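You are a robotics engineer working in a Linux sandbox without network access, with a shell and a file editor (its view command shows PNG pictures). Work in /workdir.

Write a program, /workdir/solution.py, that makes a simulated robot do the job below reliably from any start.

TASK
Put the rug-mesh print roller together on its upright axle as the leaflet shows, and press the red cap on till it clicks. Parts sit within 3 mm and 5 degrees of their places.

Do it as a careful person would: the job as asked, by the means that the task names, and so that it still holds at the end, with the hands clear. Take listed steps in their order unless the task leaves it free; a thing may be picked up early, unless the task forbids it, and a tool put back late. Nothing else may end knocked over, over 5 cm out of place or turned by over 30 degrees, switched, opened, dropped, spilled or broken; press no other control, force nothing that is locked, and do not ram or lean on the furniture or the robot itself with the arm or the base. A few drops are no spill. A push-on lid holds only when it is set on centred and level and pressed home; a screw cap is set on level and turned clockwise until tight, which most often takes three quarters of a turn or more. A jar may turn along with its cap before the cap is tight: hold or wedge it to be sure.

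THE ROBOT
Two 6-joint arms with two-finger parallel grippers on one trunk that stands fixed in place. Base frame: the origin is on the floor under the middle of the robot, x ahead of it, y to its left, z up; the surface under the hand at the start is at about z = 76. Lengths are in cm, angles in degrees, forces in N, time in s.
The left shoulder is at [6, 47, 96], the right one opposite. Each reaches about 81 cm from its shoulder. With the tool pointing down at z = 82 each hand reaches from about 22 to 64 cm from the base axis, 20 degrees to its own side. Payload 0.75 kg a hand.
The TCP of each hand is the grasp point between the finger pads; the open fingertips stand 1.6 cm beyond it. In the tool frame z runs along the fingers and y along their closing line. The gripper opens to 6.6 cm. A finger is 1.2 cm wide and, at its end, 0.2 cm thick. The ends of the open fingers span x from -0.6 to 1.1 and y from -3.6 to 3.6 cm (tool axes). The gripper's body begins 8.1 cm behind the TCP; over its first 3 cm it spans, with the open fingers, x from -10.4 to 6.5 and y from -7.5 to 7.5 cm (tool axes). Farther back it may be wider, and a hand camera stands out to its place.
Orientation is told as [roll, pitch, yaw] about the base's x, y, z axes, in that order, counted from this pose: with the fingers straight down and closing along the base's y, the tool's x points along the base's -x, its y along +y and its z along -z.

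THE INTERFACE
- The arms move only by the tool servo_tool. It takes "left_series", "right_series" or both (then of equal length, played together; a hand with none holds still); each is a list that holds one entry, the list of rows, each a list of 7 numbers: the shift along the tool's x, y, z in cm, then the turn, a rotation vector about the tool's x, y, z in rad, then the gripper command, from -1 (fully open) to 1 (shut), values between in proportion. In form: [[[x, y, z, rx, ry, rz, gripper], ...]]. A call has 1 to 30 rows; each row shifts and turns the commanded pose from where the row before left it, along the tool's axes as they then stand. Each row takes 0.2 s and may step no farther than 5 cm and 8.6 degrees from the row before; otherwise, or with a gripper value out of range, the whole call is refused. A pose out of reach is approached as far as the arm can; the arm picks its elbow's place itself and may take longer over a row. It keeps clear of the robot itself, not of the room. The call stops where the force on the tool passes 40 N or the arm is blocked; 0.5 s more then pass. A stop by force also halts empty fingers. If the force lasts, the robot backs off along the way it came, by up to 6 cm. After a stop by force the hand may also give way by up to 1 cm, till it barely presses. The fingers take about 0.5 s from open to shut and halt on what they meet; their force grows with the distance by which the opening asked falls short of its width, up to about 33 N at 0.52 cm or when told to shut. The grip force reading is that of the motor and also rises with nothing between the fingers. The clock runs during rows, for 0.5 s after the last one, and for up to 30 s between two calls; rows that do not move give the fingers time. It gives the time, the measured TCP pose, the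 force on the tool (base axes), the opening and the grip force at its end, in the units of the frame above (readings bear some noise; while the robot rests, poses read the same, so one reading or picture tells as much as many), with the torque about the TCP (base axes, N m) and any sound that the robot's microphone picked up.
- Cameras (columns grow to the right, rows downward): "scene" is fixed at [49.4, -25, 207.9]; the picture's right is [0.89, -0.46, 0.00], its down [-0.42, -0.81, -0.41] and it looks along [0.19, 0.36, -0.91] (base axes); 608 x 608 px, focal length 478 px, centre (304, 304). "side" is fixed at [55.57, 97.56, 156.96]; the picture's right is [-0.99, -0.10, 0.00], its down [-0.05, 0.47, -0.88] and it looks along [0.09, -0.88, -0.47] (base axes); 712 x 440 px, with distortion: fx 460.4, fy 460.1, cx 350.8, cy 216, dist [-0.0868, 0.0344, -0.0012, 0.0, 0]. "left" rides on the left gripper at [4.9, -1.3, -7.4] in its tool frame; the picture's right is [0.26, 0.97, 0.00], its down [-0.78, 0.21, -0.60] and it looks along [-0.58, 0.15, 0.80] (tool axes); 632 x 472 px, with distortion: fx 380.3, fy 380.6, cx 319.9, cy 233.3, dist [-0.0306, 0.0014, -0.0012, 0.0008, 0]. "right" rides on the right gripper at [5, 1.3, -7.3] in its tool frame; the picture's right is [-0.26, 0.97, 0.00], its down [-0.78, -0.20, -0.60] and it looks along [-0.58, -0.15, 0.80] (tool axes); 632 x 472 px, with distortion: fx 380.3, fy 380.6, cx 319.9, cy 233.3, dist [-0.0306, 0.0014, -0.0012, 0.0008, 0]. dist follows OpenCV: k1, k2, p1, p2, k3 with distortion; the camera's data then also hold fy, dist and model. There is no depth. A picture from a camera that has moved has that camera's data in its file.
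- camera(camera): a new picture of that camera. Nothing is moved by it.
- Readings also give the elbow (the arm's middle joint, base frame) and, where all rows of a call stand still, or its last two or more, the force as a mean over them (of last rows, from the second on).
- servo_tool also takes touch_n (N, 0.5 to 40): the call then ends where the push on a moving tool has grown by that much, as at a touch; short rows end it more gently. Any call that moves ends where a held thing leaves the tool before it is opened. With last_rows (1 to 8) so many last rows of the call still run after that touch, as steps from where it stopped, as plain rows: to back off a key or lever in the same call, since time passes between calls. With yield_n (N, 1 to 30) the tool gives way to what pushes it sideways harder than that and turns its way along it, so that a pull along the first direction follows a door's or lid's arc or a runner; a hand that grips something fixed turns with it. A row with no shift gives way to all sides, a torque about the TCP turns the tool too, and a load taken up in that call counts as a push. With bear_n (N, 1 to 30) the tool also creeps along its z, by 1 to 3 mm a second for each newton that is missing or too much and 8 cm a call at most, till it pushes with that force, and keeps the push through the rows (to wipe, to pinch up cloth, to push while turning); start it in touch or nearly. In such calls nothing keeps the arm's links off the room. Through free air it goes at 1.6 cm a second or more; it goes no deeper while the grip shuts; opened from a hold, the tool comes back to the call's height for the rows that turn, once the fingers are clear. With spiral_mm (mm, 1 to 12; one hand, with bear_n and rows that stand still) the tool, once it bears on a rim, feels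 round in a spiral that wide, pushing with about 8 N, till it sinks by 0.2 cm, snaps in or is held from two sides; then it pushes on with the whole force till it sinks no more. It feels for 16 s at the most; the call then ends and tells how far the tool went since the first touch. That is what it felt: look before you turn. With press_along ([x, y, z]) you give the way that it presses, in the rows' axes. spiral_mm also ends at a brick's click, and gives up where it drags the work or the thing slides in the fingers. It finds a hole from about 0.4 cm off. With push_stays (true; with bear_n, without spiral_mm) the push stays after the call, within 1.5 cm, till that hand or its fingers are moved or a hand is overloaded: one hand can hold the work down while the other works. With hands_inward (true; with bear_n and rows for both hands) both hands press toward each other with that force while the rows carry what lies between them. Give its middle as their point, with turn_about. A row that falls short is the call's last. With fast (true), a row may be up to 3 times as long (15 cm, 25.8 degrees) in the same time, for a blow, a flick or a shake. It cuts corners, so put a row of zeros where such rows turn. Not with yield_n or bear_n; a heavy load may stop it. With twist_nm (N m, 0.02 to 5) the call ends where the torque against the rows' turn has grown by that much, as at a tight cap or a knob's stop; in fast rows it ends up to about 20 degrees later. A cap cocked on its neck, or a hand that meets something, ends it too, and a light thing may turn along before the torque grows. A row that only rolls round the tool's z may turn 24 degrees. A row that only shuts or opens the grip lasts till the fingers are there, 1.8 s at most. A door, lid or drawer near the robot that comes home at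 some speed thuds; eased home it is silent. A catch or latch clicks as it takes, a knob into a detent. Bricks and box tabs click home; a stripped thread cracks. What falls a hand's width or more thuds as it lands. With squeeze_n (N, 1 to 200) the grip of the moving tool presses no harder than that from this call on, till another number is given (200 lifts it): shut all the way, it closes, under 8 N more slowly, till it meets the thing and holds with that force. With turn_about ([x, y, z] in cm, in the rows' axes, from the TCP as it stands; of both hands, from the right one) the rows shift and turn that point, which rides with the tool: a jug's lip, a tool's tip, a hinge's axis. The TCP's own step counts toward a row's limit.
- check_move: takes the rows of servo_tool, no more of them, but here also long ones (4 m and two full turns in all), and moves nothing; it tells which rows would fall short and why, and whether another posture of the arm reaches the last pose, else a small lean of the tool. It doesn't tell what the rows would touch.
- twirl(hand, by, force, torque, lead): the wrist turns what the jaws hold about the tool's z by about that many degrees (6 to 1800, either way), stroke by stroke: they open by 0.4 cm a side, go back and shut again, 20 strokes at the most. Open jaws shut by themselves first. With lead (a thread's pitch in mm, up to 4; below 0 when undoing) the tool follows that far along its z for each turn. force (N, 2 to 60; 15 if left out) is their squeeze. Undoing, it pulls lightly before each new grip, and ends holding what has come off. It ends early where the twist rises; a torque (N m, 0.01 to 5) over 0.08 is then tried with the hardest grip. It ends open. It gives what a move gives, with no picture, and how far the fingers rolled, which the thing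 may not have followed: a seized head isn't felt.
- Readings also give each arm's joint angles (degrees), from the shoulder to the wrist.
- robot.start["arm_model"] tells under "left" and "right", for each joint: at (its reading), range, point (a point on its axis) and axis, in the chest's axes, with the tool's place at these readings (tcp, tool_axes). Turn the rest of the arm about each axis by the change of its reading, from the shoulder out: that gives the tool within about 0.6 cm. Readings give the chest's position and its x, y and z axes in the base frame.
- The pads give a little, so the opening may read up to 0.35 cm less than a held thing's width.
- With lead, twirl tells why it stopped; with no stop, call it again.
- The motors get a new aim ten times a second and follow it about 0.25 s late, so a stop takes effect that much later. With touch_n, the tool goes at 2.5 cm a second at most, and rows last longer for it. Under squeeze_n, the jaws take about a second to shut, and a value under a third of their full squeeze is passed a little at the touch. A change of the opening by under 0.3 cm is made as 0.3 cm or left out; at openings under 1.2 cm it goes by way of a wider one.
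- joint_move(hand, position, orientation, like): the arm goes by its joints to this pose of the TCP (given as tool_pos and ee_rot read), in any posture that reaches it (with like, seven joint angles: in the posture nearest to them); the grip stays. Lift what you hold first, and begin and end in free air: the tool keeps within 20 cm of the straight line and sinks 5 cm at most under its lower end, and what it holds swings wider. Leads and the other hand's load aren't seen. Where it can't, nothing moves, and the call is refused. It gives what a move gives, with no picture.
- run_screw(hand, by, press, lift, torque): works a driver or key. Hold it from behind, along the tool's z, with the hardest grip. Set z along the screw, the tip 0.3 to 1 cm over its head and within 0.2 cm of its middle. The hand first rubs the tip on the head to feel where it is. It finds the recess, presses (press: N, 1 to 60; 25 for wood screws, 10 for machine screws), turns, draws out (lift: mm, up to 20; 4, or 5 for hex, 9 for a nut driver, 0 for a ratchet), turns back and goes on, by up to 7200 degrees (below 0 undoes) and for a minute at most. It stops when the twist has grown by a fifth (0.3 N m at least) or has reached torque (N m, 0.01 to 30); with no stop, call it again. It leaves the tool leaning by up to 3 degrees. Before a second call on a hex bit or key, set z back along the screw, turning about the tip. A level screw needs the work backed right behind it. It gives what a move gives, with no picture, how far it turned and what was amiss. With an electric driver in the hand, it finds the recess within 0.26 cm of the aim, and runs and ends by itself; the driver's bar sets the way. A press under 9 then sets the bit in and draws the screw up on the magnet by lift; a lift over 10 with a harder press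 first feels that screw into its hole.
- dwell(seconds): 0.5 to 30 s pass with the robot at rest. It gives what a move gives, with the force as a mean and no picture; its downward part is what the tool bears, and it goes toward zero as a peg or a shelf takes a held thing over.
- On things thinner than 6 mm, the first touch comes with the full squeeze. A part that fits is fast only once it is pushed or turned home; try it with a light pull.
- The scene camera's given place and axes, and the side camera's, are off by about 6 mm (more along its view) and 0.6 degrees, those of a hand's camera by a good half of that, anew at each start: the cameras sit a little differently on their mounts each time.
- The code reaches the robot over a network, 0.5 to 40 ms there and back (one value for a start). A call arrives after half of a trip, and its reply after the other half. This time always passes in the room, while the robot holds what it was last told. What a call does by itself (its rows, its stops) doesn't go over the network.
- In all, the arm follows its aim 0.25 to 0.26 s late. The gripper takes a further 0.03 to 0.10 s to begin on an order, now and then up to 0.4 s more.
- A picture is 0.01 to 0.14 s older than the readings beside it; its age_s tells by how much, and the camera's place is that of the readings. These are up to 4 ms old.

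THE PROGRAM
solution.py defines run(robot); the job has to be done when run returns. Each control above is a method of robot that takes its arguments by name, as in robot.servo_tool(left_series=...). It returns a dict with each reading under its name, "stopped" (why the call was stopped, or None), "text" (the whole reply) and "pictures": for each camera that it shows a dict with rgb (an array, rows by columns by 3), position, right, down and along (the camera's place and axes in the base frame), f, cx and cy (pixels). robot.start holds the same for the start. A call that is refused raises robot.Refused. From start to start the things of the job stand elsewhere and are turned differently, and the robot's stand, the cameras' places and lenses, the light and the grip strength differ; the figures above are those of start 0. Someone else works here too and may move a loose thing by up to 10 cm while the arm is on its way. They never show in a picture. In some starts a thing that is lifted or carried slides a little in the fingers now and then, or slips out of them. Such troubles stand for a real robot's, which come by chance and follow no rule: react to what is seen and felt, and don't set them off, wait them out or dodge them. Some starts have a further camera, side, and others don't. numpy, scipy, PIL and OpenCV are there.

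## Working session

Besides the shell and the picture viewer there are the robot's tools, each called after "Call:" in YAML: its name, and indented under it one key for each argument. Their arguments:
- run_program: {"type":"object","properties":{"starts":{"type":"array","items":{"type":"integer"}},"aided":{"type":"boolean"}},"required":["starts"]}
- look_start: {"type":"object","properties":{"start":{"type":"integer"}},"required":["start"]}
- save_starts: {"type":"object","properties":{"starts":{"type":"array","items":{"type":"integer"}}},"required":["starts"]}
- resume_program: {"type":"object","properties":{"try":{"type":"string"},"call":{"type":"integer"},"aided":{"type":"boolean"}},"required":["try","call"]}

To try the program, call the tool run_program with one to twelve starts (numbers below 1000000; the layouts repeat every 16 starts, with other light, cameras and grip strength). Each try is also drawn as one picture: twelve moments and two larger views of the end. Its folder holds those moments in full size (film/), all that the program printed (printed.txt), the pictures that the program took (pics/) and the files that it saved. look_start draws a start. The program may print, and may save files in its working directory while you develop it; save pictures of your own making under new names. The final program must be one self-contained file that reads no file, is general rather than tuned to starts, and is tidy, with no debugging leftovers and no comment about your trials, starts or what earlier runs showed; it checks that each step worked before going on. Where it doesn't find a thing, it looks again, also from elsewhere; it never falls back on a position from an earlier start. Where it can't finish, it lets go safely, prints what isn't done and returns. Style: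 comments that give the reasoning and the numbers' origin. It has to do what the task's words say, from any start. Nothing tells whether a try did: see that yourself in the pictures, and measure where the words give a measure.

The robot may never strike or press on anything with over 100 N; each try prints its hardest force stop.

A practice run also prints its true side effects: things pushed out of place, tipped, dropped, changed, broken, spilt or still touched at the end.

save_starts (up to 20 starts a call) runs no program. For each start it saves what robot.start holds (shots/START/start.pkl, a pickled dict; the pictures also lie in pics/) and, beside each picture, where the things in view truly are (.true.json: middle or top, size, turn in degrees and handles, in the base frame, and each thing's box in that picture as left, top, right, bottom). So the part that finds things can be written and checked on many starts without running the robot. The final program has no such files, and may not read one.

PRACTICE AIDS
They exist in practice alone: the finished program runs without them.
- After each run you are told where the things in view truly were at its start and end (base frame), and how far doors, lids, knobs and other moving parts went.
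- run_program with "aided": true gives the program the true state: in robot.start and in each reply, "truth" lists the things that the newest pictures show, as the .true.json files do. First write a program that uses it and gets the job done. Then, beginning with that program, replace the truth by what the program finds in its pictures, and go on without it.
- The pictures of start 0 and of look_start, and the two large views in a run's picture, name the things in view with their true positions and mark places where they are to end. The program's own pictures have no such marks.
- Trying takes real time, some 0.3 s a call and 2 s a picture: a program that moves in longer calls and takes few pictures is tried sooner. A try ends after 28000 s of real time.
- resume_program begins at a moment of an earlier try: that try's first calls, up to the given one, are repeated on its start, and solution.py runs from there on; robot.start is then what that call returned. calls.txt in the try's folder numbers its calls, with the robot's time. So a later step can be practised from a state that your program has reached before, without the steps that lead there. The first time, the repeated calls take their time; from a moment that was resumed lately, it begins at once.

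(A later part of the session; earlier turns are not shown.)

```bash
cd /workdir && cat src/j_job*
```

```text
# ---------------------------------------------------------------- the job

# Where a part may lie: the board and the free table round it, every half centimetre.
SPOTS = lattice(np.arange(-17, 24, 0.5), np.arange(-36, 36, 0.5), [0])
# Views of the board for calibration: x, y (towards the arm's side), turn, lean and distance.
# They differ in every joint's angle, so that the joints' errors can be told apart.
OVERVIEWS = [(0, 16, 41, -5, 33), (0, 12, 0, -15, 29), (0, 10, -49, 5, 34), (0, 6, -6, 5, 38), (-2, 0, 49, 20, 33)]
# Further places to look at, those that the fixture hides first.
NOOKS = [(9, -6), (9, 6), (-6, -6), (-6, 8), (10, -20), (10, 20), (-9, -22), (-9, 22), (18, 0), (2, -31), (2, 31)]
# Shares of a part's outline. Fingers and shadows hide up to a third of a real part's; the edges of
# other things can make up about half of one, but not from two sides and close by.
SURE, PLAIN = 0.48, 0.62
# Aims for a part that does not slip on at once, in units of its play.
RETRIES = np.vstack([np.zeros((3, 3)), ring(4), 1.8 * ring(6)])


class Job:
    def __init__(self, robot):
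        self.robot = robot
        self.hands = [Hand(robot, name) for name in ("left", "right")]
        self.loose, self.stack = [], []
        self.redone = 0
        self.last_hand = None
        for hand in self.hands:
            # Till the board is seen, the arms move high above the middle of their reach.
            hand.board = pose(np.eye(3), [42, 0, TABLE_HEIGHT])

    def parts(self, but=None):
        return [part for part in self.loose + self.stack if part is not but]

    def stack_top(self):
        return max([COLLAR_TOP] + [part.centre[2] + part.shape.half for part in self.stack])

    def use(self, hand):
        for other in self.hands:
            if other is not hand:
                other.park(self.parts())

    # ------------------------------------------------------------ looking

    def overviews(self, hand, shift):
        self.use(hand)
        side = np.sign(hand.root(hand.errors)[1, 3])
        return [view for x, y, turn, lean, distance in OVERVIEWS
                for view in hand.look(np.array([x, y * side, BOARD[2]]), distance,
                                      hand.side * turn + shift, lean, self.parts(), 4)]

    def board_views(self):
        """Views in the base frame: the scene camera's, and should that not do, the hands'."""
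        self.use(None)
        yield scene_view(self.robot.camera(camera="scene")["pictures"]["scene"])
        for hand in self.hands:
            for view in self.overviews(hand, 0):
                view.camera = hand.board @ view.camera
                yield view

    def locate_board(self):
        for view in self.board_views():
            board, support = find_board(view)
            say('board', board[:3, 3], support)  #DBG
            if support > 0.5:
                for hand in self.hands:
                    hand.board = board
                return
        raise Trouble("the board was not found")

    def calibrate(self, hand, shift):
        """Calibrate an arm on the board, at last with views from where it will work; returns the views."""
        views = self.overviews(hand, shift)
        if len(views) < 3:
            raise Trouble("the %s hand cannot get over the board" % hand.name)
        found = hand.calibrate(views)
        say('cal', hand.name, found.support)  #DBG
        if found.support[0] < 0.6 or (found.support[1:] > 0.6).sum() < 3:
            hand.errors[:] = 0
            raise Trouble("the %s camera did not make out the board" % hand.name)
        views += [view for turn, lean, distance in [(-25, 15, 21), (25, 15, 21), (0, 22, 17)]
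                  for view in hand.look(AXLE + 8 * UP, distance, turn, lean, self.parts())]
        found = hand.polish(views, [8, 5, 3, 2])
        say('cal', hand.name, found.support, 'tip', *find_tip(views[-3:], AXLE_TOP - self.stack_top()))  #DBG
        return views

    def missing(self):
        """The kinds of the parts that are still needed and whose places are not known."""
        kinds = [kind for kind, _ in STEPS[len(self.stack):]]
        for part in self.loose:
            kinds.remove(part.kind)
        return kinds

    def candidates(self, kind, views, but=None):
        """Parts of a kind in these views that are not known yet. The one that is due may be on the axle."""
        due, height = STEPS[len(self.stack)]
        found = search(kind, views, SPOTS, np.arange(height, AXLE_TOP + 1, 0.4) if kind == due else [])
        return [part for part in found if part.merit > SURE and not self.clashes(part, but)]

    def clashes(self, part, but=None):
        return any(norm(part.centre - other.centre) < 1.6 and (other.kind == part.kind or not on_axle(part))
                   for other in self.parts(but))

    def take_stock(self, views):
        """Note the missing parts that these views show.

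        A faint one gets a closer look first, and so does one from a pair of views, which may misjudge its distance.
        """
        found = [part for kind in set(self.missing()) for part in self.candidates(kind, views)]
        for part in sorted(found, key=lambda part: -part.merit):
            if part.kind in self.missing() and not self.clashes(part):
                if part.merit < PLAIN or len(views) <= 2:
                    part = self.measure(self.nearest_hand(part.centre), part)
                if part.merit > SURE and not self.clashes(part):
                    self.loose.append(part)
        say('stock', *[(p.kind, p.centre, p.axis, p.merit) for p in self.loose])  #DBG

    def survey(self, attempt):
        """Find everything anew; a later attempt looks from other sides."""
        self.locate_board()
        views = [view for hand in self.hands for view in self.calibrate(hand, (0, 12, -12)[attempt % 3])]
        self.loose = []
        self.take_stock(views)
        for x, y in NOOKS:
            if self.missing():
                point = np.array([x, y, BOARD[2] + 1])
                hand = self.nearest_hand(point)
                self.use(hand)
                self.take_stock([view for turn in (-35, 35) for view in hand.look(point, 26, turn, 0, self.parts())])

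    def nearest_hand(self, point):
        return min(self.hands, key=lambda hand: norm(point - hand.root(hand.errors)[:3, 3]))

    def measure(self, hand, part):
        """A part as it shows from two sides, close by; without merit if the hand cannot look there."""
        self.use(hand)
        lean = 20 if on_axle(part) else 8
        views = [view for turn in (-30, 30) for view in hand.look(part.centre, 19, turn, lean, self.parts())]
        if not views:
            return Part(part.kind, part.frame)
        # The rims under a part on the axle can mimic a tilt, so the known one is kept unless another fits better.
        kept = coloured(refine(part, views, 0.4, 0.5 * DEG), views)
        free = coloured(refine(part, views, reaches=(20, 14, 10, 6, 4, 3, 2)), views)
        found = [kept, free] + self.candidates(part.kind, views, part)
        bonus = 0.08 if on_axle(part) else -0.01
        seen = max(found, key=lambda seen: seen.merit + bonus * (seen is kept) - 0.02 * norm(seen.centre - part.centre))
        if part.kind == "cap" and not on_axle(seen):
            seen = best_turned(seen, views)
        say('inspect', hand.name, part.kind, seen.centre, seen.axis, [f.merit for f in found])  #DBG
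        return seen

    def inspect(self, hand, part):
        """Measure a known part anew; False if it has turned up somewhere else."""
        seen = self.measure(hand, part)
        if seen.merit < SURE:
            raise Trouble("the %s is not where it was" % part.kind)
        near = norm(seen.centre - part.centre) < 2
        part.frame, part.merit = seen.frame, seen.merit
        return near

    def check_hold(self, hand, insist=True):
        """Measure how the part sits in the fingers; returns the view, with the part left out.

        Away from the board a dark part may not show against the robot's stand, hence insist.
        """
        view, part = hand.picture(), hand.held
        near = copy(view)
        near.camera = hand.mount()
        # The pads fix the part along their closing line; it can only slide on them and turn about that line.
        free = [0.5, 0.03, 0.5], np.array([1, 15]) * DEG
        kept = refine(part, [near], [0.12, 0.02, 0.03], 0.3 * DEG)
        found = [refine(part, [near], *free, (16, 10, 6, 4, 3, 2))]
        if max(kept.merit, found[0].merit) < 0.55:
            # Among so many poses a wrong one may fit by chance, so a far slide has to be plain to see.
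            far = [refine(guess, [near], *free) for guess in slid_poses(part, near)]
            found += [seen for seen in far if seen.merit > max(0.5, kept.merit + 0.12, found[0].merit + 0.12)]
        # The cap is too small for its distance to show well, so only a clear slide counts.
        bonus = 0.15 if part.kind == "cap" else -0.02
        seen = max(found + [kept], key=lambda seen: seen.merit + bonus * (seen is kept))
        say('hold', part.kind, seen.centre, 'moved', seen.centre - part.centre, lean_of(seen) / DEG, seen.axis[1] / DEG, kept.merit, [f.merit for f in found], hand.gap)  #DBG
        if hand.gap < 0.4 or (insist and seen.merit < 0.3):
            raise Trouble("the %s is not in the hand as it should be" % part.kind)
        if seen.merit >= 0.3:
            part.frame = seen.frame
        view.cover(part_balls(part.shape, part.frame)[0], 6, hand.mount())
        return view

    # ------------------------------------------------------------ handling

    def pick(self, grasp, part):
        hand, tips = grasp.hand, TIP * UP
        hand.set_fingers(grasp.opening)
        hand.travel(shifted(grasp.tool, RISES[-1] * grasp.way_out), self.parts())
        above = shifted(grasp.tool, (2.5 + part.shape.half) * grasp.way_out)
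        hand.slide(above)
        hand.home_in(placed(above, tips), tips, 0.2, 2)
        # A last look from the grip's own posture, which also shows if the part was moved meanwhile.
        seen = refine(part, [hand.picture()], 0.15, 1 * DEG)
        say('pregrasp', seen.centre - part.centre, seen.merit)  #DBG
        if seen.merit < 0.35:
            raise Trouble("the %s is not where it was" % part.kind)
        goal = placed(grasp.tool, tips) + seen.centre - part.centre
        part.frame = seen.frame
        arrived = hand.glide(goal + 0.6 * grasp.way_out, tips, 1.2) and hand.glide(goal, tips, 0.35)
        # A fingertip that lands on a disc, the lowest part, stays 0.65 cm short.
        if not arrived or (placed(hand.tool, tips) - goal) @ grasp.way_out > 0.4:
            raise Trouble("something is in the way of the fingers")
        hand.home_in(goal, tips, 0.1, 2)
        say('at grip', goal - placed(hand.tool, tips), turn_between(grasp.tool, hand.tool) / DEG)  #DBG
        hand.set_fingers(0, 8, squeeze_n=part.shape.squeeze)
        say('gap', hand.gap, hand.readings[hand.name + '_grip_force'])  #DBG
        if not -0.45 < hand.gap - grasp.width < 0.25:
            raise Trouble("the fingers did not close on the %s" % part.kind)
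        # The pads centre the part and set it square to themselves.
        hold = inv(hand.tool) @ part.frame
        axis = hold[:3, 2] * ([1, 0, 1] if abs(hold[1, 2]) < 0.7 else [0, 1, 0])
        axis *= -1 if axis[2] > 0 and part.kind != "cap" else 1
        hand.held = Part(part.kind, pose(along(axis), hold[:3, 3] * [1, 0, 1]))
        self.loose.remove(part)
        if on_axle(part):
            hand.glide(placed(hand.tool, tips) + (AXLE_TOP + 1 + part.shape.half - part.centre[2]) * UP, tips, 0.8)
        else:
            hand.glide(placed(hand.tool, tips) + 1.6 * grasp.way_out, tips, 0.9)
            hand.slide(shifted(grasp.tool, RISES[-1] * grasp.way_out))
        self.check_hold(hand, insist=False)

    def let_go(self, hand):
        """Open the fingers by half a centimetre each and draw them clear of everything."""
        frame = hand.tool @ hand.held.frame
        hand.set_fingers(hand.gap + 1.1)
        self.loose.append(Part(hand.held.kind, frame))
        hand.held = None
        hand.retreat(AXLE_TOP + 1.8 if on_axle(self.loose[-1]) else 8.5, self.parts())
        return self.loose[-1]

    def set_down(self, hand):
        """Put the held part on the board, where it can be taken again with a better grip."""
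        part = hand.held
        for _ in range(3):
            place, before = choose_place(hand, part, self.parts(), self.hands), part.frame
            goal = placed(place.tool, part.centre) + place.drop * UP
            say('set down', goal, turned(place.tool, part.axis), place.cost)  #DBG
            hand.travel(shifted(place.tool, 3.5 * UP), self.parts())
            self.check_hold(hand, insist=False)
            # A part that has slid on the way would come down aslant.
            if norm(part.axis - before[:3, 2]) < 3 * DEG and norm(part.centre - before[:3, 3]) < 0.3:
                break
        if hand.glide(goal + 0.6 * UP, part.centre, 0.9):
            hand.glide(goal - 0.05 * UP, part.centre, 0.25, False)
        self.let_go(hand)

    def find_mouth(self, hand, view):
        """Where the held part's foot has to go: to the axle's tip, or for the sleeve to the top of the core.

        The held part hides that place, so the hand looks past it from both sides. view tells what it hides.
        """
        sleeve, foot, above, views = hand.held.kind == "sleeve", hand.held.foot, hand.tool, []
        target = AXLE + (self.stack_top() * UP + 1.9 * ring(12) if sleeve else AXLE_TOP * UP + 0.8 * ring(12))
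        left = unit(above[:3, 1] * [1, 1, 0])
        for side in (-1, 1):
            # Ahead, aside and up in cm, and a downward tilt of the camera in degrees.
            moves = lattice(np.arange(-2, 3.1), side * np.arange(1.5, 5.1, 0.7), [0, 1.5], [0, 10, 20, 35])
            places = placed(above, foot) + moves[:, :3] @ [np.cross(left, UP), left, UP]
            tools = pinned(above @ pose(spin(1, moves[:, 3] * DEG), np.zeros(3)), foot, places)
            shown = view.sees(view.pixels(target, tools @ hand.mount())).mean(1)
            cramped = clearance(hand.balls(), tools, self.parts()) < 0.8
            cost = norm(moves * [0.02, 0.02, 0.02, 0.008]) + 0.005 * hand.strain(tools) + 2 * cramped - shown
            hand.slide(tools[cost.argmin()])
            say('sight', moves[cost.argmin()], shown[cost.argmin()])  #DBG
            views.append(self.check_hold(hand))
        if sleeve:
            core = refine(self.stack[-1], views, [0.3, 0.3, 0.04], 1 * DEG)
            mouth, merit = core.centre + core.shape.half * core.axis, core.merit
        else:
            mouth, merit = find_tip(views, AXLE_TOP - self.stack_top())
        say('mouth', mouth, merit)  #DBG
        if merit < 0.35:
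            raise Trouble("the %s is not where it was" % ("core" if sleeve else "axle"))
        return mouth

    def poise(self, hand, goal):
        """Bring the held part's foot down to goal, and begin anew if it ends too far aside."""
        part = hand.held
        for _ in range(3):
            hand.glide(goal + 0.65 * UP, part.foot, 0.7)
            self.check_hold(hand)
            hand.glide(goal, part.foot, 0.15)
            say('poised', placed(hand.tool, part.foot) - goal)  #DBG
            if norm((placed(hand.tool, part.foot) - goal)[:2]) < 0.5 * part.shape.play:
                break

    def hook_sleeve(self, hand, upright, mouth):
        """Start the sleeve on the core, which it fits within a millimetre, closer than the arm can aim.

        Tilted, its low side is hooked over the core's edge and drawn against it, which centres the two.
        """
        part = hand.held
        tilts = upright @ pose(spin(1, np.array([14, -14]) * DEG), np.zeros(3))
        tilted = tilts[(hand.strain(pinned(tilts, part.foot, mouth)) + [0, 2]).argmin()]
        low = unit(turned(tilted, part.axis) * [1, 1, 0])
        hand.slide(pinned(tilted, part.foot, mouth * [1, 1, 0] + (AXLE_TOP + HOVER) * UP))
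        self.poise(hand, mouth + 0.25 * low + 0.7 * UP)
        for ahead, height in zip([0.25, 0.25, 0.15, 0.05, -0.05, -0.15, -0.15], np.linspace(0.45, -0.75, 7)):
            hand.step(mouth + ahead * low + height * UP, part.foot, False)
        self.check_hold(hand)
        say('hooked', placed(hand.tool, part.foot) - mouth, low, hand.readings[hand.name + '_contact_force'])  #DBG
        if placed(hand.tool, part.foot)[2] < mouth[2] - 0.45:
            hand.slide(pinned(upright, part.foot, mouth - 1.0 * UP), 0.6)
            hand.glide(mouth - 1.7 * UP, part.foot, 0.25, False)

    def start_on(self, hand, plan, aside):
        """Try once to get the held part's foot over the axle's tip, or the sleeve's over the core."""
        part = hand.held
        above = pinned(plan.tool, part.foot, AXLE + (AXLE_TOP + HOVER) * UP)
        hand.travel(above, self.parts())
        view = self.check_hold(hand)
        say('hover', plan.cost, plan.drop, turned(hand.tool, part.axis)[:2] / DEG, aside)  #DBG
        if norm(turned(plan.tool, part.axis)[:2]) > 2 * DEG:
            return False
        mouth = self.find_mouth(hand, view) + aside
        if part.kind == "sleeve":
            self.hook_sleeve(hand, above, mouth)
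        else:
            hand.slide(pinned(above, part.foot, mouth + HOVER * UP))
            self.poise(hand, mouth + 0.25 * UP)
            hand.glide(mouth - 0.8 * UP, part.foot, 0.2, False)
        self.check_hold(hand)
        sunk = mouth - placed(hand.tool, part.foot)
        say('sunk', sunk, hand.readings[hand.name + '_contact_force'])  #DBG
        return sunk[2] > {"cap": 0.25, "sleeve": 1.0}.get(part.kind, 0.45) and norm(sunk[:2]) < 0.7

    def thread(self, hand, height):
        """Lower the held part over the axle to its seat and let go; the cap is pressed home first."""
        part = hand.held
        for either in self.hands:
            either.clicked = False
        for aside in RETRIES * part.shape.play:
            plan = onto_axle(hand, part, height, self.parts())
            if not plan:
                return self.set_down(hand)
            if self.start_on(hand, plan, aside):
                break
        else:
            raise Trouble("the %s did not go on the axle" % part.kind)
        # The part is led to the axle's proper place, which takes the frame back there if it has been nudged.
        if part.kind == "cap":
            hand.step(AXLE + placed(hand.tool, part.foot)[2] * UP, part.foot, False)
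            self.press_home(hand)
            self.check_hold(hand, insist=False)
            hand.home_in(AXLE + placed(hand.tool, part.foot)[2] * UP, part.foot, 0.12, 2)
        else:
            seat = AXLE + (height + plan.drop + 0.15) * UP
            if seat[2] + 0.8 < placed(hand.tool, part.centre)[2]:
                hand.glide(seat + 0.6 * UP, part.centre, 0.7, False)
            hand.glide(seat, part.centre, 0.25, False)
            hand.home_in(seat, part.centre, 0.1, 2)
            say('lowered', placed(hand.tool, part.centre) - seat, hand.readings[hand.name + '_contact_force'])  #DBG
        released = self.let_go(hand)
        released.frame = pose(np.eye(3), released.centre * [1, 1, 0] + height * UP)

    def press_home(self, hand):
        """Bear down harder and harder, short of the arm's 40 N stop, till the cap clicks."""
        start = hand.tool
        for force in (5, 10, 15, 20, 24, 28, 31, 34):
            if hand.clicked or hand.readings[hand.name + "_contact_force"][2] > 33:
                break
            hand.press(shifted(start, (hand.tool - start)[2, 3] * UP), force)
            say('press', force, (hand.tool - start)[:3, 3], hand.readings[hand.name + '_contact_force'], hand.readings.get('heard'))  #DBG
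        hand.press(hand.tool, 0)

    def tamp(self, hand, cap):
        """Press a cap that sits on the axle unclicked with the shut fingertips, which cannot slide past it."""
        plan = onto_axle(hand, Part("cap", across(cap.shape, 18 * DEG)), AXLE_TOP + 2, self.parts())
        if not plan:
            raise Trouble("the cap is out of reach")
        corner, top = finger_point(0, 0, True, False, 0), cap.centre + cap.shape.half * UP
        hand.travel(shifted(plan.tool, top + 2.5 * UP - placed(plan.tool, corner)), self.parts())
        hand.set_fingers(0, 5)
        hand.glide(top + 0.4 * UP, corner, 0.4)
        hand.glide(top - 0.4 * UP, corner, 0.2, False)
        self.press_home(hand)
        hand.retreat(AXLE_TOP + 4, self.parts())

    def accept(self, part, height):
        """Check a part on the axle against the task's 3 mm and 5 degrees, and the cap for its click."""
        hand = self.nearest_hand(part.centre) if self.last_hand is None else self.last_hand
        if not self.inspect(hand, part) or not on_axle(part):
            return False
        off = part.centre - AXLE - height * UP
        say('seated?', part.kind, off, part.axis[:2] / DEG)  #DBG
        if part.kind == "cap" and not any(hand.clicked for hand in self.hands):
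            # Unless it plainly sits on the tip, a push would flick it away; it is then taken off and set on anew.
            if part.merit < PLAIN or norm(off[:2]) > 0.6 or part.axis[2] < np.cos(10 * DEG):
                return False
            self.tamp(hand, part)
            return True
        # The measure is good to half a millimetre, and doing a step over more than twice gains nothing.
        limit = 0.3 if self.redone < 2 and part.kind != "cap" else 0.45
        if abs(off[2]) > limit or norm(part.axis[:2]) > 18 * limit * DEG:
            self.redone += 1
            return False
        self.loose.remove(part)
        self.stack.append(Part(part.kind, pose(np.eye(3), part.centre * [1, 1, 0] + height * UP)))
        self.redone = 0
        return True

    def advance(self):
        """Do the next thing: check a part on the axle, put one on, or move one to get a better grip."""
        kind, height = STEPS[len(self.stack)]
        due = [part for part in self.loose if part.kind == kind]
        if not due:
            raise Trouble("the %s was not found" % kind)
        if any(self.accept(part, height) for part in due if on_axle(part)):
            return
        part, seat, grasp = choose_part(self.hands, self.loose, self.stack)
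        hand = self.last_hand = grasp.hand
        if not self.inspect(hand, part):
            return
        grasp = choose_grasp(self.hands, part, self.parts(part), seat, WORST, [hand])
        if grasp:
            say('grasp', part.kind, hand.name, grasp.cost, grasp.opening, grasp.way_out, grasp.direct)  #DBG
            self.pick(grasp, part)
            if grasp.direct:
                self.thread(hand, height)
            else:
                self.set_down(hand)

    def make_safe(self):
        """Leave both hands empty and in free air. A part that is on the axle stays there."""
        for hand in self.hands:
            if hand.held and hand.gap > 0.4:
                part = Part(hand.held.kind, hand.tool @ hand.held.frame)
                if on_axle(part) and (part.foot[2] < AXLE_TOP - 0.3 or hand.clicked):
                    self.let_go(hand)
                else:
                    hand.retreat(AXLE_TOP + 3 + 2 * part.shape.half, self.parts())
                    hand.resync()
                    self.set_down(hand)
            hand.held = None
            if hand.opening == 0:
                hand.set_fingers(hand.gap + 1.1)
            hand.retreat(AXLE_TOP + 2, self.parts())
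            hand.resync()

    def assemble(self):
        """Work through the steps. After any trouble the hands are freed and everything is found anew."""
        for attempt in range(10):
            try:
                self.make_safe()
                self.survey(attempt)
                for _ in range(24):
                    if len(self.stack) < len(STEPS):
                        self.advance()
                if len(self.stack) == len(STEPS):
                    return
            except Trouble as trouble:
                print("Trying again:", trouble)
                say('TROUBLE', trouble)  #DBG


def run(robot):
    job = Job(robot)
    job.assemble()
    try:
        job.make_safe()
        job.use(None)
    except Trouble as trouble:
        print("The hands are not parked:", trouble)
    left = [kind for kind, _ in STEPS[len(job.stack):]]
    print("Not on the axle: " + ", ".join(left) if left else "The roller is together and its cap has clicked.")
```

```bash
cd /workdir && cat src/f_parts* src/g_room* src/i_plan*
```

```text
# ---------------------------------------------------------------- finding the parts

class Part:
    """A loose part: its kind, the pose of its middle (z along its axis), and how well it was seen."""

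    def __init__(self, kind, frame, merit=0.0):
        self.kind, self.shape, self.frame, self.merit = kind, SHAPES[kind], frame, merit

    @property
    def centre(self):
        return self.frame[:3, 3]

    @property
    def axis(self):
        return self.frame[:3, 2]

    @property
    def foot(self):
        return self.centre - self.shape.half * self.axis


def on_axle(part):
    return norm((part.centre - AXLE)[:2]) < 0.9 and part.axis[2] ** 2 > 0.8


def board_hues(view):
    """Hues all over the board, but not where it is overexposed."""
    at = view.pixels(lattice(np.arange(-8, 9.0), np.arange(-23, 24.0), BOARD[2:]))
    return view.sample(view.hues, at)[view.sees(at) & (view.sample(view.rgb, at).max(-1) < 240)]


def floor_height(points):
    plate = (points > BLOCKS[0, 0])[..., :2].all(-1) & (points < BLOCKS[0, 1])[..., :2].all(-1)
    return np.where(plate, BLOCKS[0, 1, 2], BOARD[2] * (abs(points[..., :2]) < BOARD[:2]).all(-1))


def resting(shape, spots, axes):
    """Poses of a part that rests at these spots with these axes."""
    height = shape.half * abs(axes[..., 2]) + shape.radius * norm(axes[..., :2])
    return pose(along(axes), spots * [1, 1, 0] + (floor_height(spots) + height)[..., None] * UP)


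def colour_scores(shape, views, centres):
    """How much the pictures show a part's colour round these centres; the board's hue takes out the colour cast."""
    total, count = 0, 0.5
    for view in views:
        spread = ring(6) @ view.camera[:3, :3].T * 0.5 * shape.radius
        spread[:, 2] *= min(1, shape.half / shape.radius)
        at = view.pixels(centres[..., None, :] + spread)
        seen = view.sees(at)
        off = (view.sample(view.hues, at) - view.board_hue - shape.hue) / shape.hue_spread
        likeness = np.exp(-0.5 * dot(off, off))
        total, count = total + (likeness * seen).mean(-1), count + seen.mean(-1)
    return total / count


def coloured(part, views):
    """Take from a part's merit as far as its colour is missing."""
    part.merit *= min(1, colour_scores(part.shape, views, part.centre) / 0.28)
    return part


def outline_scores(edges_of, views, frames):
    """How much contrast the pictures have across a body's outline, for many poses of it."""
    total, count = 0, 10
    for view in views:
        cameras = inv(frames) @ view.camera
        model = edges_of(cameras[:, :3, 3])
        at, normal = view.across(model, cameras)
        inner, outer = (view.sample(view.rgb, at + step * normal) for step in (-3.5, 3.5))
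        change = (outer - inner) / (inner + outer + 40).mean(-1, keepdims=True) * 2
        strength = np.where(model.tint.any(-1), dot(change, model.tint), norm(change))
        weight = model.weight * view.sees(at - 4 * normal) * view.sees(at + 4 * normal)
        total, count = total + (weight * np.clip(strength / 0.3, -1, 1)).sum(-1), count + weight.sum(-1)
    return total / count


def sketch(shape):
    """A part's outline in few points, for trying many poses. Only a lone hole is kept: it tells the ends apart."""
    return partial(outline, shape._replace(holes=shape.holes if len(shape.holes) == 1 else []), count=12)


def fit_pose(edges_of, frame, views, shift, tilt, reaches, x=np.zeros(5)):
    """Fit a shift along a body's own axes and a tilt about its x and y.

    Returns them, the new pose, and its merit: the share of the outline that is really there.
    """
    def moved(x):
        return frame @ nudge(np.r_[x[3:], 0, x[:3]])

    found = fit(lambda x: [seen_in(view, edges_of, moved(x)) for view in views],
                x, np.r_[shift * np.ones(3), tilt * np.ones(2)], reaches, np.zeros(5))
    return found.x, moved(found.x), found.support @ found.seen / (found.seen.sum() + 10)


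def refine(part, views, shift=0.6, tilt=15 * DEG, reaches=(10, 8, 6, 4, 3, 2)):
    """A part as the views show it, given that it lies within about shift and tilt of where it was."""
    found = [fit_pose(partial(outline, part.shape), part.frame, views, shift, tilt, reaches)]
    close = [view for view in views if norm(view.camera[:3, 3] - part.centre) < 26]
    if part.kind == "sleeve" and close:
        # From close by the ribs can lead the plain outline astray, so the old pose is tried as well.
        found = [fit_pose(partial(mesh_outline, part.shape), part.frame, close, shift, tilt, (5, 4, 3, 2, 2), x)
                 for x in (found[0][0], np.zeros(5))]
    return Part(part.kind, *max(found, key=lambda result: result[2])[1:])


def find_tip(views, length):
    """The axle's tip and its merit. The frame lies loose in its cradle, so the tip may be 6 mm off its place."""
    edges_of = partial(axle_outline, length)
    shifts = lattice(*[np.arange(-0.8, 0.81, 0.08)] * 2, [0])
    frames = pose(np.eye(3), AXLE + AXLE_TOP * UP + shifts)
    best = np.argsort(0.08 * norm(shifts) - outline_scores(edges_of, views, frames))[:12:3]
    found = [fit_pose(edges_of, frame, views, [0.25, 0.25, 0.06], 2 * DEG, (6, 4, 3, 2)) for frame in frames[best]]
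    _, frame, merit = max(found, key=lambda result: result[2])
    return frame[:3, 3], merit


def slid_poses(part, view):
    """The likeliest few poses of a held part that has slid and turned far in the fingers."""
    angles = np.arange(0, 360, 10) if part.kind == "cap" else np.arange(-42, 43, 7)
    frames = part.frame @ pose(spin(1, angles * DEG), np.zeros(3))
    steps = np.arange(-1.6, 1.61, 0.2)
    frames = shifted(frames[:, None], lattice(steps, [0], steps)).reshape(-1, 4, 4)
    best = np.argsort(-outline_scores(sketch(part.shape), [view], frames))[:4]
    return [Part(part.kind, frame) for frame in frames[best]]


def best_turned(part, views):
    """The cap is nearly as long as wide and roughly fits its outline in any turn, so all turns are tried."""
    axes = np.vstack([ring(int(24 * np.sin(tilt)) + 1) * np.sin(tilt) + np.cos(tilt) * UP
                      for tilt in np.arange(0, 181, 15) * DEG])
    frames = pose(along(axes), part.centre + lattice(*[np.arange(-2, 3) * 0.12] * 3)[:, None])
    scores = outline_scores(sketch(part.shape), views, frames.reshape(-1, 4, 4)).reshape(-1, len(axes))
    frames, scores, found = frames[scores.argmax(0), np.arange(len(axes))], scores.max(0), [part]
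    for _ in range(6):
        frame = frames[scores.argmax()]
        scores[axes @ frame[:3, 2] > np.cos(25 * DEG)] = -1
        found.append(coloured(refine(Part(part.kind, frame), views, 0.3, reaches=(4, 3, 3, 2, 2)), views))
    return max(found, key=lambda seen: seen.merit)


def search(kind, views, spots, heights):
    """Parts of a kind at some spots, or at some heights on the axle: by colour, by contrast, then by a fit."""
    if not views:
        return []
    shape = SHAPES[kind]
    level = ring(12) if kind == "cap" else ring(24)[:12]
    # A part may lean on something. Only the cap's ends differ; it can also rest on its top or the bevel round it.
    steep = np.vstack([UP, unit(ring(6) / 3 + UP), unit(ring(8) + UP)])
    steep = np.vstack([steep, -steep]) if kind == "cap" else steep
    frames = [pose(np.eye(3), AXLE + np.outer(heights, UP))]
    for group in (steep, level):
        colour = colour_scores(shape, views, resting(shape, spots, group[0])[:, :3, 3])
        best = np.argsort(-colour)[:min(250, (colour > 0.15).sum())]
        frames.append(resting(shape, spots[best, None], group).reshape(-1, 4, 4))
    frames = np.concatenate(frames)
    frames = frames[fixture_distance(*frames[:, :3, 3].T) > 0.5 * min(shape.radius, shape.half)]
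    if not len(frames):
        return []
    scores = outline_scores(sketch(shape), views, frames) * np.sqrt(colour_scores(shape, views, frames[:, :3, 3]))
    found = []
    while len(found) < 6 and scores.max() > 0.12:
        frame = frames[scores.argmax()]
        alike = abs(frames[:, :3, 2] @ frame[:3, 2] - 1) < 0.5 if kind == "cap" else True
        scores[(norm(frames[:, :3, 3] - frame[:3, 3]) < shape.radius) & alike] = 0
        near = [view for view in views if view.sees(view.pixels(frame[None, :3, 3] + 2 * ring(6))).any()]
        found.append(coloured(refine(Part(kind, frame), near or views), views))
    return sorted(found, key=lambda part: -part.merit)


# ---------------------------------------------------------------- clearances

def box_distance(coordinates, low, high):
    """Distance from a box, below zero inside of it. Points come as one array for each axis, for speed."""
    beyond = [np.maximum(a - value, value - b) for value, a, b in zip(coordinates, low, high)]
    return np.sqrt(sum(np.maximum(value, 0) ** 2 for value in beyond)) + np.minimum(reduce(np.maximum, beyond), 0)


def rod_distance(x, y, z, radius, low, high):
    """Distance from an upright cylinder on the z axis."""
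    return box_distance([np.sqrt(x * x + y * y), z], [-radius, low], [radius, high])


def fixture_distance(x, y, z):
    handle = box_distance([x, y, z], HANDLE_ENDS.min(0), HANDLE_ENDS.max(0)) - HANDLE_RADIUS
    return reduce(np.minimum, [box_distance([x, y, z], *block) for block in BLOCKS], handle)


def room_distance(points, parts):
    """Distance from the table, the board and all that stands on it, the given parts included."""
    x, y, z = np.moveaxis(points, -1, 0).copy()
    rods = POSTS + [(*AXLE[:2], AXLE_RADIUS, AXLE_TOP), (*AXLE[:2], COLLAR_RADIUS, COLLAR_TOP)]
    found = [z, box_distance([x, y, z], -BOARD, BOARD), fixture_distance(x, y, z),
             np.maximum(z - CLUTTER_HEIGHT, -box_distance([x, y], *WORK_AREA))]
    found += [rod_distance(x - a, y - b, z, radius, 0, top) for a, b, radius, top in rods]
    for part in parts:
        local = [a * x + b * y + c * z + d for a, b, c, d in inv(part.frame)[:3]]
        found.append(rod_distance(*local, part.shape.radius, -part.shape.half, part.shape.half))
    return reduce(np.minimum, found)


@lru_cache(maxsize=None)
def gripper_balls(side, gap):
    """Centres and radii of balls that outline a gripper, in the tool frame.

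    They lie so close that the axle, the thinnest thing about, cannot pass between them.
    """
    centres, radii = [], []
    for back in (0, 0.4, 0.9, 1.5, 2.2, 3, 4, 5, 6.2, 7.5, 9):
        for finger in (-1, 1):
            for outer in (0, 1):
                ends = [finger_point(finger, gap, front, outer, min(back, 6.6)) for front in (0, 1)]
                row = np.linspace(*ends, 3 if back < 4 else 4)
                centres += list(row * [1, 1, 0] + (TIP - back) * UP)
                radii += [0.07 * back] * len(row)
    for low, high, radius in GRIPPER_BLOCKS:
        low, high = np.add(low, 0.65 * radius), np.subtract(high, 0.65 * radius)
        block = lattice(*[np.linspace(a, b, int((b - a) / (2 * radius)) + 2) for a, b in zip(low, high)])
        centres += list(block * [1, side, 1])
        radii += [radius] * len(block)
    return np.array(centres), np.array(radii)


def stand_distance(side, tools):
    """How far a gripper, posed about the stand's edge, is ahead of or above the stand."""
    ways = spin(1, np.arange(0, 91, 30) * DEG)[..., 2]
    heights, slopes = tools[..., :3, 3] @ ways.T, ways @ tools[..., :3, :3] * [1, side, 1]
    return reduce(np.minimum, [(heights + np.minimum(slopes * low, slopes * high).sum(-1)).max(-1)
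                               for low, high, _ in GRIPPER_BLOCKS])


def part_balls(shape, hold):
    """The same for a part that is held at this pose in the tool frame."""
    heights = np.linspace(-shape.half, shape.half, 2 + int(shape.half))
    points = np.vstack([ring(10) * radius + z * UP for z in heights for radius in (shape.radius, shape.radius / 2)])
    return placed(hold, points), np.zeros(len(points))


def clearance(balls, tools, parts):
    centres, radii = balls
    points = centres @ np.swapaxes(tools[..., :3, :3], -1, -2) + tools[..., None, :3, 3]
    return (room_distance(points, parts) - radii).min(-1)


# ---------------------------------------------------------------- choosing grips

HEADINGS = np.arange(0, 360, 7.5) * DEG
RISES = np.array([0.4, 0.9, 1.5, 2.2, 3, 4, 5, 6.5, 8])
# Angles between the fingers and a part's axis. With a positive one the camera looks at the
# part from the side and sees the axle under it; the others serve only to move a part.
LEANS = np.array([22, 30, 14, 38, 45, 52, 60, 75, 90, 5, -5, -14, -22, -30, -38, -45, -60, -75, -90]) * DEG
# Costs are in the units of Hand.strain. Each further pick of a part is a further risk. Laying a
# part down costs more than standing it up afterwards does, or it could be laid down for ever.
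AWKWARD, STAND_DOWN, LAY_DOWN, HARD, WORST = 6, 4, 16, 16, 46

Grip = namedtuple("Grip", "cost hold width")
Grasp = namedtuple("Grasp", "cost hand tool opening width way_out direct")
Landing = namedtuple("Landing", "cost tool drop")


def across(shape, lean, raised=0.0):
    """A part's pose in the tool frame when it is gripped across, the fingers leaning against its axis."""
    back = 0.5 * abs(np.sin(lean))
    # The fingertips' lower corners stay a little above a flat part's foot. A tall part is taken
    # above its middle, so that it hangs and the camera sees both its ends.
    lowest = back * np.cos(lean) + 0.48 * abs(np.sin(lean))
    height = 0.8 if shape.half > 2 else shape.spare - shape.half + lowest
    rotation = attitude(0, lean)
    return inv(pose(rotation, (height + raised) * UP - (TIP - back) * rotation[:, 2]))


def grips(kind, leans):
    shape = SHAPES[kind]
    for lean in leans:
        for raised in (0, 1.2, -0.8) if shape.half > 2 else (0, 0.2):
            cost = min(((lean / DEG - 22) / 25) ** 2, 1.5) + 1.5 * (raised != 0)
            yield Grip(cost, across(shape, lean, raised), 2 * shape.radius)
            if kind == "cap":
                yield Grip(cost, across(shape, lean, raised) @ FLIP, 2 * shape.radius)
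    if kind == "cap":
        for way in (-1, 1):
            yield Grip(2, pose(along([0, way, 0]), (TIP - 0.5) * UP), 2 * shape.half)


def tightness(room):
    return np.where(room > 0.12, 8 * np.maximum(0.55 - room, 0), np.inf)


def landings(hand, part, up, seat, parts, lift=8, drops=0.5):
    """Ways round, best first, to lower a held part from lift cm up till its middle is at seat.

    up is the direction in the tool frame that is to point upwards. Where the gripper has no
    room that far down, it lets go up to drops cm above.
    """
    rotations = spin(2, HEADINGS[::2] if drops < 1 else HEADINGS) @ along(up).T
    tools = pose(rotations, seat - rotations @ part.centre)
    cost = (hand.strain(tools) + hand.strain(shifted(tools, lift * UP))) / 2
    good = np.argsort(cost)[:min(16, np.isfinite(cost).sum())]
    drop = np.r_[0, RISES]
    balls = gripper_balls(hand.side, 2 * part.shape.radius + 1.0)
    room = clearance(balls, shifted(tools[good, None], (drop + 0.4 * (drop == 0))[:, None] * UP), parts)
    room[:, 0] = np.where(clearance(balls, tools[good], parts) > 0.05, room[:, 0], 0)
    room = np.minimum.accumulate(room[:, ::-1], 1)[:, ::-1]
    total = cost[good, None] + tightness(room - 0.2 * (drop > 0)) + np.where(drop <= drops, 0.7 * drop, np.inf)
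    found = [Landing(row.min(), tools[k], drop[row.argmin()]) for k, row in zip(good, total) if row.min() < np.inf]
    return sorted(found, key=lambda option: option.cost)


def lean_of(part):
    """The angle between the fingers and a held part's axis, signed as in LEANS."""
    return np.arctan2(-part.axis[0], -part.axis[2]) if abs(part.axis[1]) < 0.5 else np.pi


def onto_axle(hand, part, height, parts):
    """The best way to lower a held part over the axle to its seat at this height, or None."""
    # Pressing the cap from far aside would load the wrist too much.
    if not 7 * DEG < lean_of(part) < (42 if part.kind == "cap" else 56) * DEG:
        return None
    lift = AXLE_TOP + HOVER + part.shape.half - height
    found = landings(hand, part, part.axis, AXLE + height * UP, parts, lift, 0 if part.kind == "cap" else 5)
    return found[0] if found else None


def onto_board(hand, part, parts, hands, upright, count):
    """Ways to put a held part down, standing or lying, at some free spots from which a hand gets to the axle."""
    shape = part.shape
    up = part.axis if upright else -unit(UP - part.axis[2] * part.axis)
    if part.kind == "disc" and not upright:
        # A disc that has swung far round in the fingers is set down aslant, and falls flat.
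        up = across(shape, 30 * DEG * np.sign(lean_of(part)))[:3, 2]
    if up[2] > -0.45:
        return []
    spots = lattice(np.arange(-6, 6.1, 1.5), np.arange(-21, 21.1, 1.5), [0])
    column = spots[:, None] + np.array([1.6, 3, 6])[:, None] * UP
    width = (shape.radius if upright else np.hypot(shape.radius, shape.half)) + 1.2
    around = column[:, :, None] + np.vstack([0 * UP, ring(8) * width / 2, ring(16) * width])
    spots = spots[room_distance(around, parts).min((1, 2)) > 0.55]
    crowd = np.maximum(7 - room_distance(spots + 8 * UP, parts), 0)
    spots = spots + (BOARD[2] + shape.half * abs(up @ part.axis) + shape.radius * norm(np.cross(up, part.axis))) * UP

    def easiest(hand, points, up):
        rotations = spin(2, HEADINGS[::3]) @ along(up).T
        return hand.strain(pose(rotations, points[..., None, :] - rotations @ part.centre)).min(-1)

    usual = across(shape, 25 * DEG)[:3, 2]
    again = np.min([easiest(other, spots, usual) + easiest(other, AXLE + 13 * UP, usual) for other in hands], 0)
    cost = again + easiest(hand, spots, up) + 0.4 * crowd + 0.02 * spots[:, 0] ** 2
    found = []
    for _ in range(count):
        if np.isfinite(cost).any():
            spot = spots[cost.argmin()]
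            ways = landings(hand, part, up, spot, parts)
            found += [way._replace(cost=(way.cost + cost.min()) / 2) for way in (ways[:1] if upright else ways[::2])]
            cost[norm(spots - spot) < 4] = np.inf
    return sorted(found, key=lambda option: option.cost)


def approach(hand, part, grip, tool, others):
    """The cheapest opening and way in for a grip: straight down, or along the fingers."""
    best = Grasp(np.inf, hand, tool, None, grip.width, None, False)
    for extra, play in ((0, 1.4), (0.6, 0.7)):
        balls = gripper_balls(hand.side, grip.width + play)
        if best.cost <= extra or clearance(balls, tool, others) < 0.05:
            continue
        for further, way in [(0, UP), (0.3, -tool[:3, 2])][:1 if on_axle(part) else 2]:
            path = shifted(tool, np.vstack([np.outer(np.r_[0, RISES], way), RISES[-1] * way + np.outer([2, 4, 6], UP)]))
            room = min(clearance(balls, path[1:], others).min(), 0.25 + clearance(balls, path, [part]).min())
            cost = extra + further + tightness(room)
            if cost < best.cost and clearance(part_balls(part.shape, grip.hold), path[2:], others).min() > -0.1:
                best = best._replace(cost=cost, opening=grip.width + play, way_out=way)
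    return best


def search_grasps(hands, part, others, height, limit, takers=None, headings=HEADINGS, leans=LEANS):
    """The best grasp that costs less than limit, or None. Given a seat's height, it prefers to go straight there."""
    frames = part.frame @ pose(spin(2, headings), np.zeros(3))
    if part.kind != "cap":
        frames = np.concatenate([frames, frames @ FLIP])
    options, onward, best = [], {}, None
    for hand in takers or hands:
        for number, grip in enumerate(grips(part.kind, leans)):
            tools = frames @ inv(grip.hold)
            cost = grip.cost + hand.strain(tools) + 0.3 * hand.strain(shifted(tools, 9 * UP))
            lean = lean_of(Part(part.kind, grip.hold)) / DEG
            least = 0 if height and 7 < lean < 56 else STAND_DOWN if abs(lean) < 62 else LAY_DOWN
            options += [(cost[k] + least, cost[k], hand, number, grip, tools[k])
                        for k in np.nonzero((tools[:, 2, 2] < -0.45) & (cost < limit))[0]]

    def carry_on(hand, held):
        direct = height and onto_axle(hand, held, height, others)
        if direct and direct.cost < AWKWARD:
            return direct.cost, True
        for upright, cost in ((True, STAND_DOWN), (False, LAY_DOWN)):
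            for way in onto_board(hand, held, others, hands, upright, 2):
                return cost + way.cost, False
        return np.inf, False

    for least, cost, hand, number, grip, tool in sorted(options, key=lambda option: option[0]):
        if least >= limit:
            break
        if cost + onward.get((hand, number), [0])[0] >= limit:
            continue
        grasp = approach(hand, part, grip, tool, others)
        if least + grasp.cost < limit:
            if (hand, number) not in onward:
                onward[hand, number] = carry_on(hand, Part(part.kind, grip.hold))
            further, direct = onward[hand, number]
            if cost + grasp.cost + further < limit:
                limit = cost + grasp.cost + further
                best = grasp._replace(cost=limit, direct=direct)
    return best


def choose_grasp(*task):
    """The same, in finer steps if need be: behind the fixture only a few degrees may be free."""
    return (search_grasps(*task)
            or search_grasps(*task, headings=np.arange(0, 360, 2.5) * DEG, leans=np.arange(-66, 67, 4) * DEG))


def choose_part(hands, loose, stack):
    """The part to take next, its seat's height (None if it is only to be moved) and the grasp."""
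    kind, height = STEPS[len(stack)]
    due = [part for part in loose if part.kind == kind]
    due = [part for part in due if on_axle(part)] or due

    def cost_later(part):
        step = max(k for k, step in enumerate(STEPS) if step[0] == part.kind)
        below = [Part(kind, pose(np.eye(3), AXLE + z * UP)) for kind, z in STEPS[:step]]
        grasp = search_grasps(hands, part, below, STEPS[step][1], HARD)
        return grasp.cost if grasp else HARD

    def without(*some):
        return [part for part in loose + stack if part not in some]

    def choices():
        if not stack:
            # The growing stack may shut a part in. Of the discs that one goes on first; others are moved.
            later = {part: cost_later(part) for part in loose}
            due.sort(key=lambda part: -later[part])
            for part in due[:1] + without(due[0]):
                if later[part] >= HARD:
                    yield part, height if part is due[0] else None, WORST
        for part in due:
            yield part, height, HARD
            # Another part may stand in the way.
            for other in loose:
                if (0 < norm(other.centre - part.centre) < 18
                        and search_grasps(hands, part, without(part, other), height, HARD)):
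                    yield other, None, HARD
        for part in due:
            yield part, height, WORST

    for part, seat, limit in choices():
        grasp = choose_grasp(hands, part, without(part), seat, limit)
        if grasp:
            return part, seat, grasp
    raise Trouble("no way to grip the %s" % kind)


def choose_place(hand, part, parts, hands):
    """Where to put a held part down, if possible so that the next grip on it is easy."""
    tried = []
    for upright, count in ((True, 4), (False, 2)):
        best, limit = None, WORST
        for way in onto_board(hand, part, parts, hands, upright, count):
            tried.append(way)
            again = search_grasps(hands, Part(part.kind, way.tool @ part.frame), parts, STEPS[-1][1], limit - way.cost)
            if again:
                best, limit = way, way.cost + again.cost
        if best:
            return best
    # A cap that has its hole towards the hand can only be stood on its top.
    tried = tried or onto_board(hand, Part(part.kind, part.frame @ FLIP), parts, hands, True, 1)
    if not tried:
        raise Trouble("no place to put the %s" % part.kind)
    return tried[0]
```

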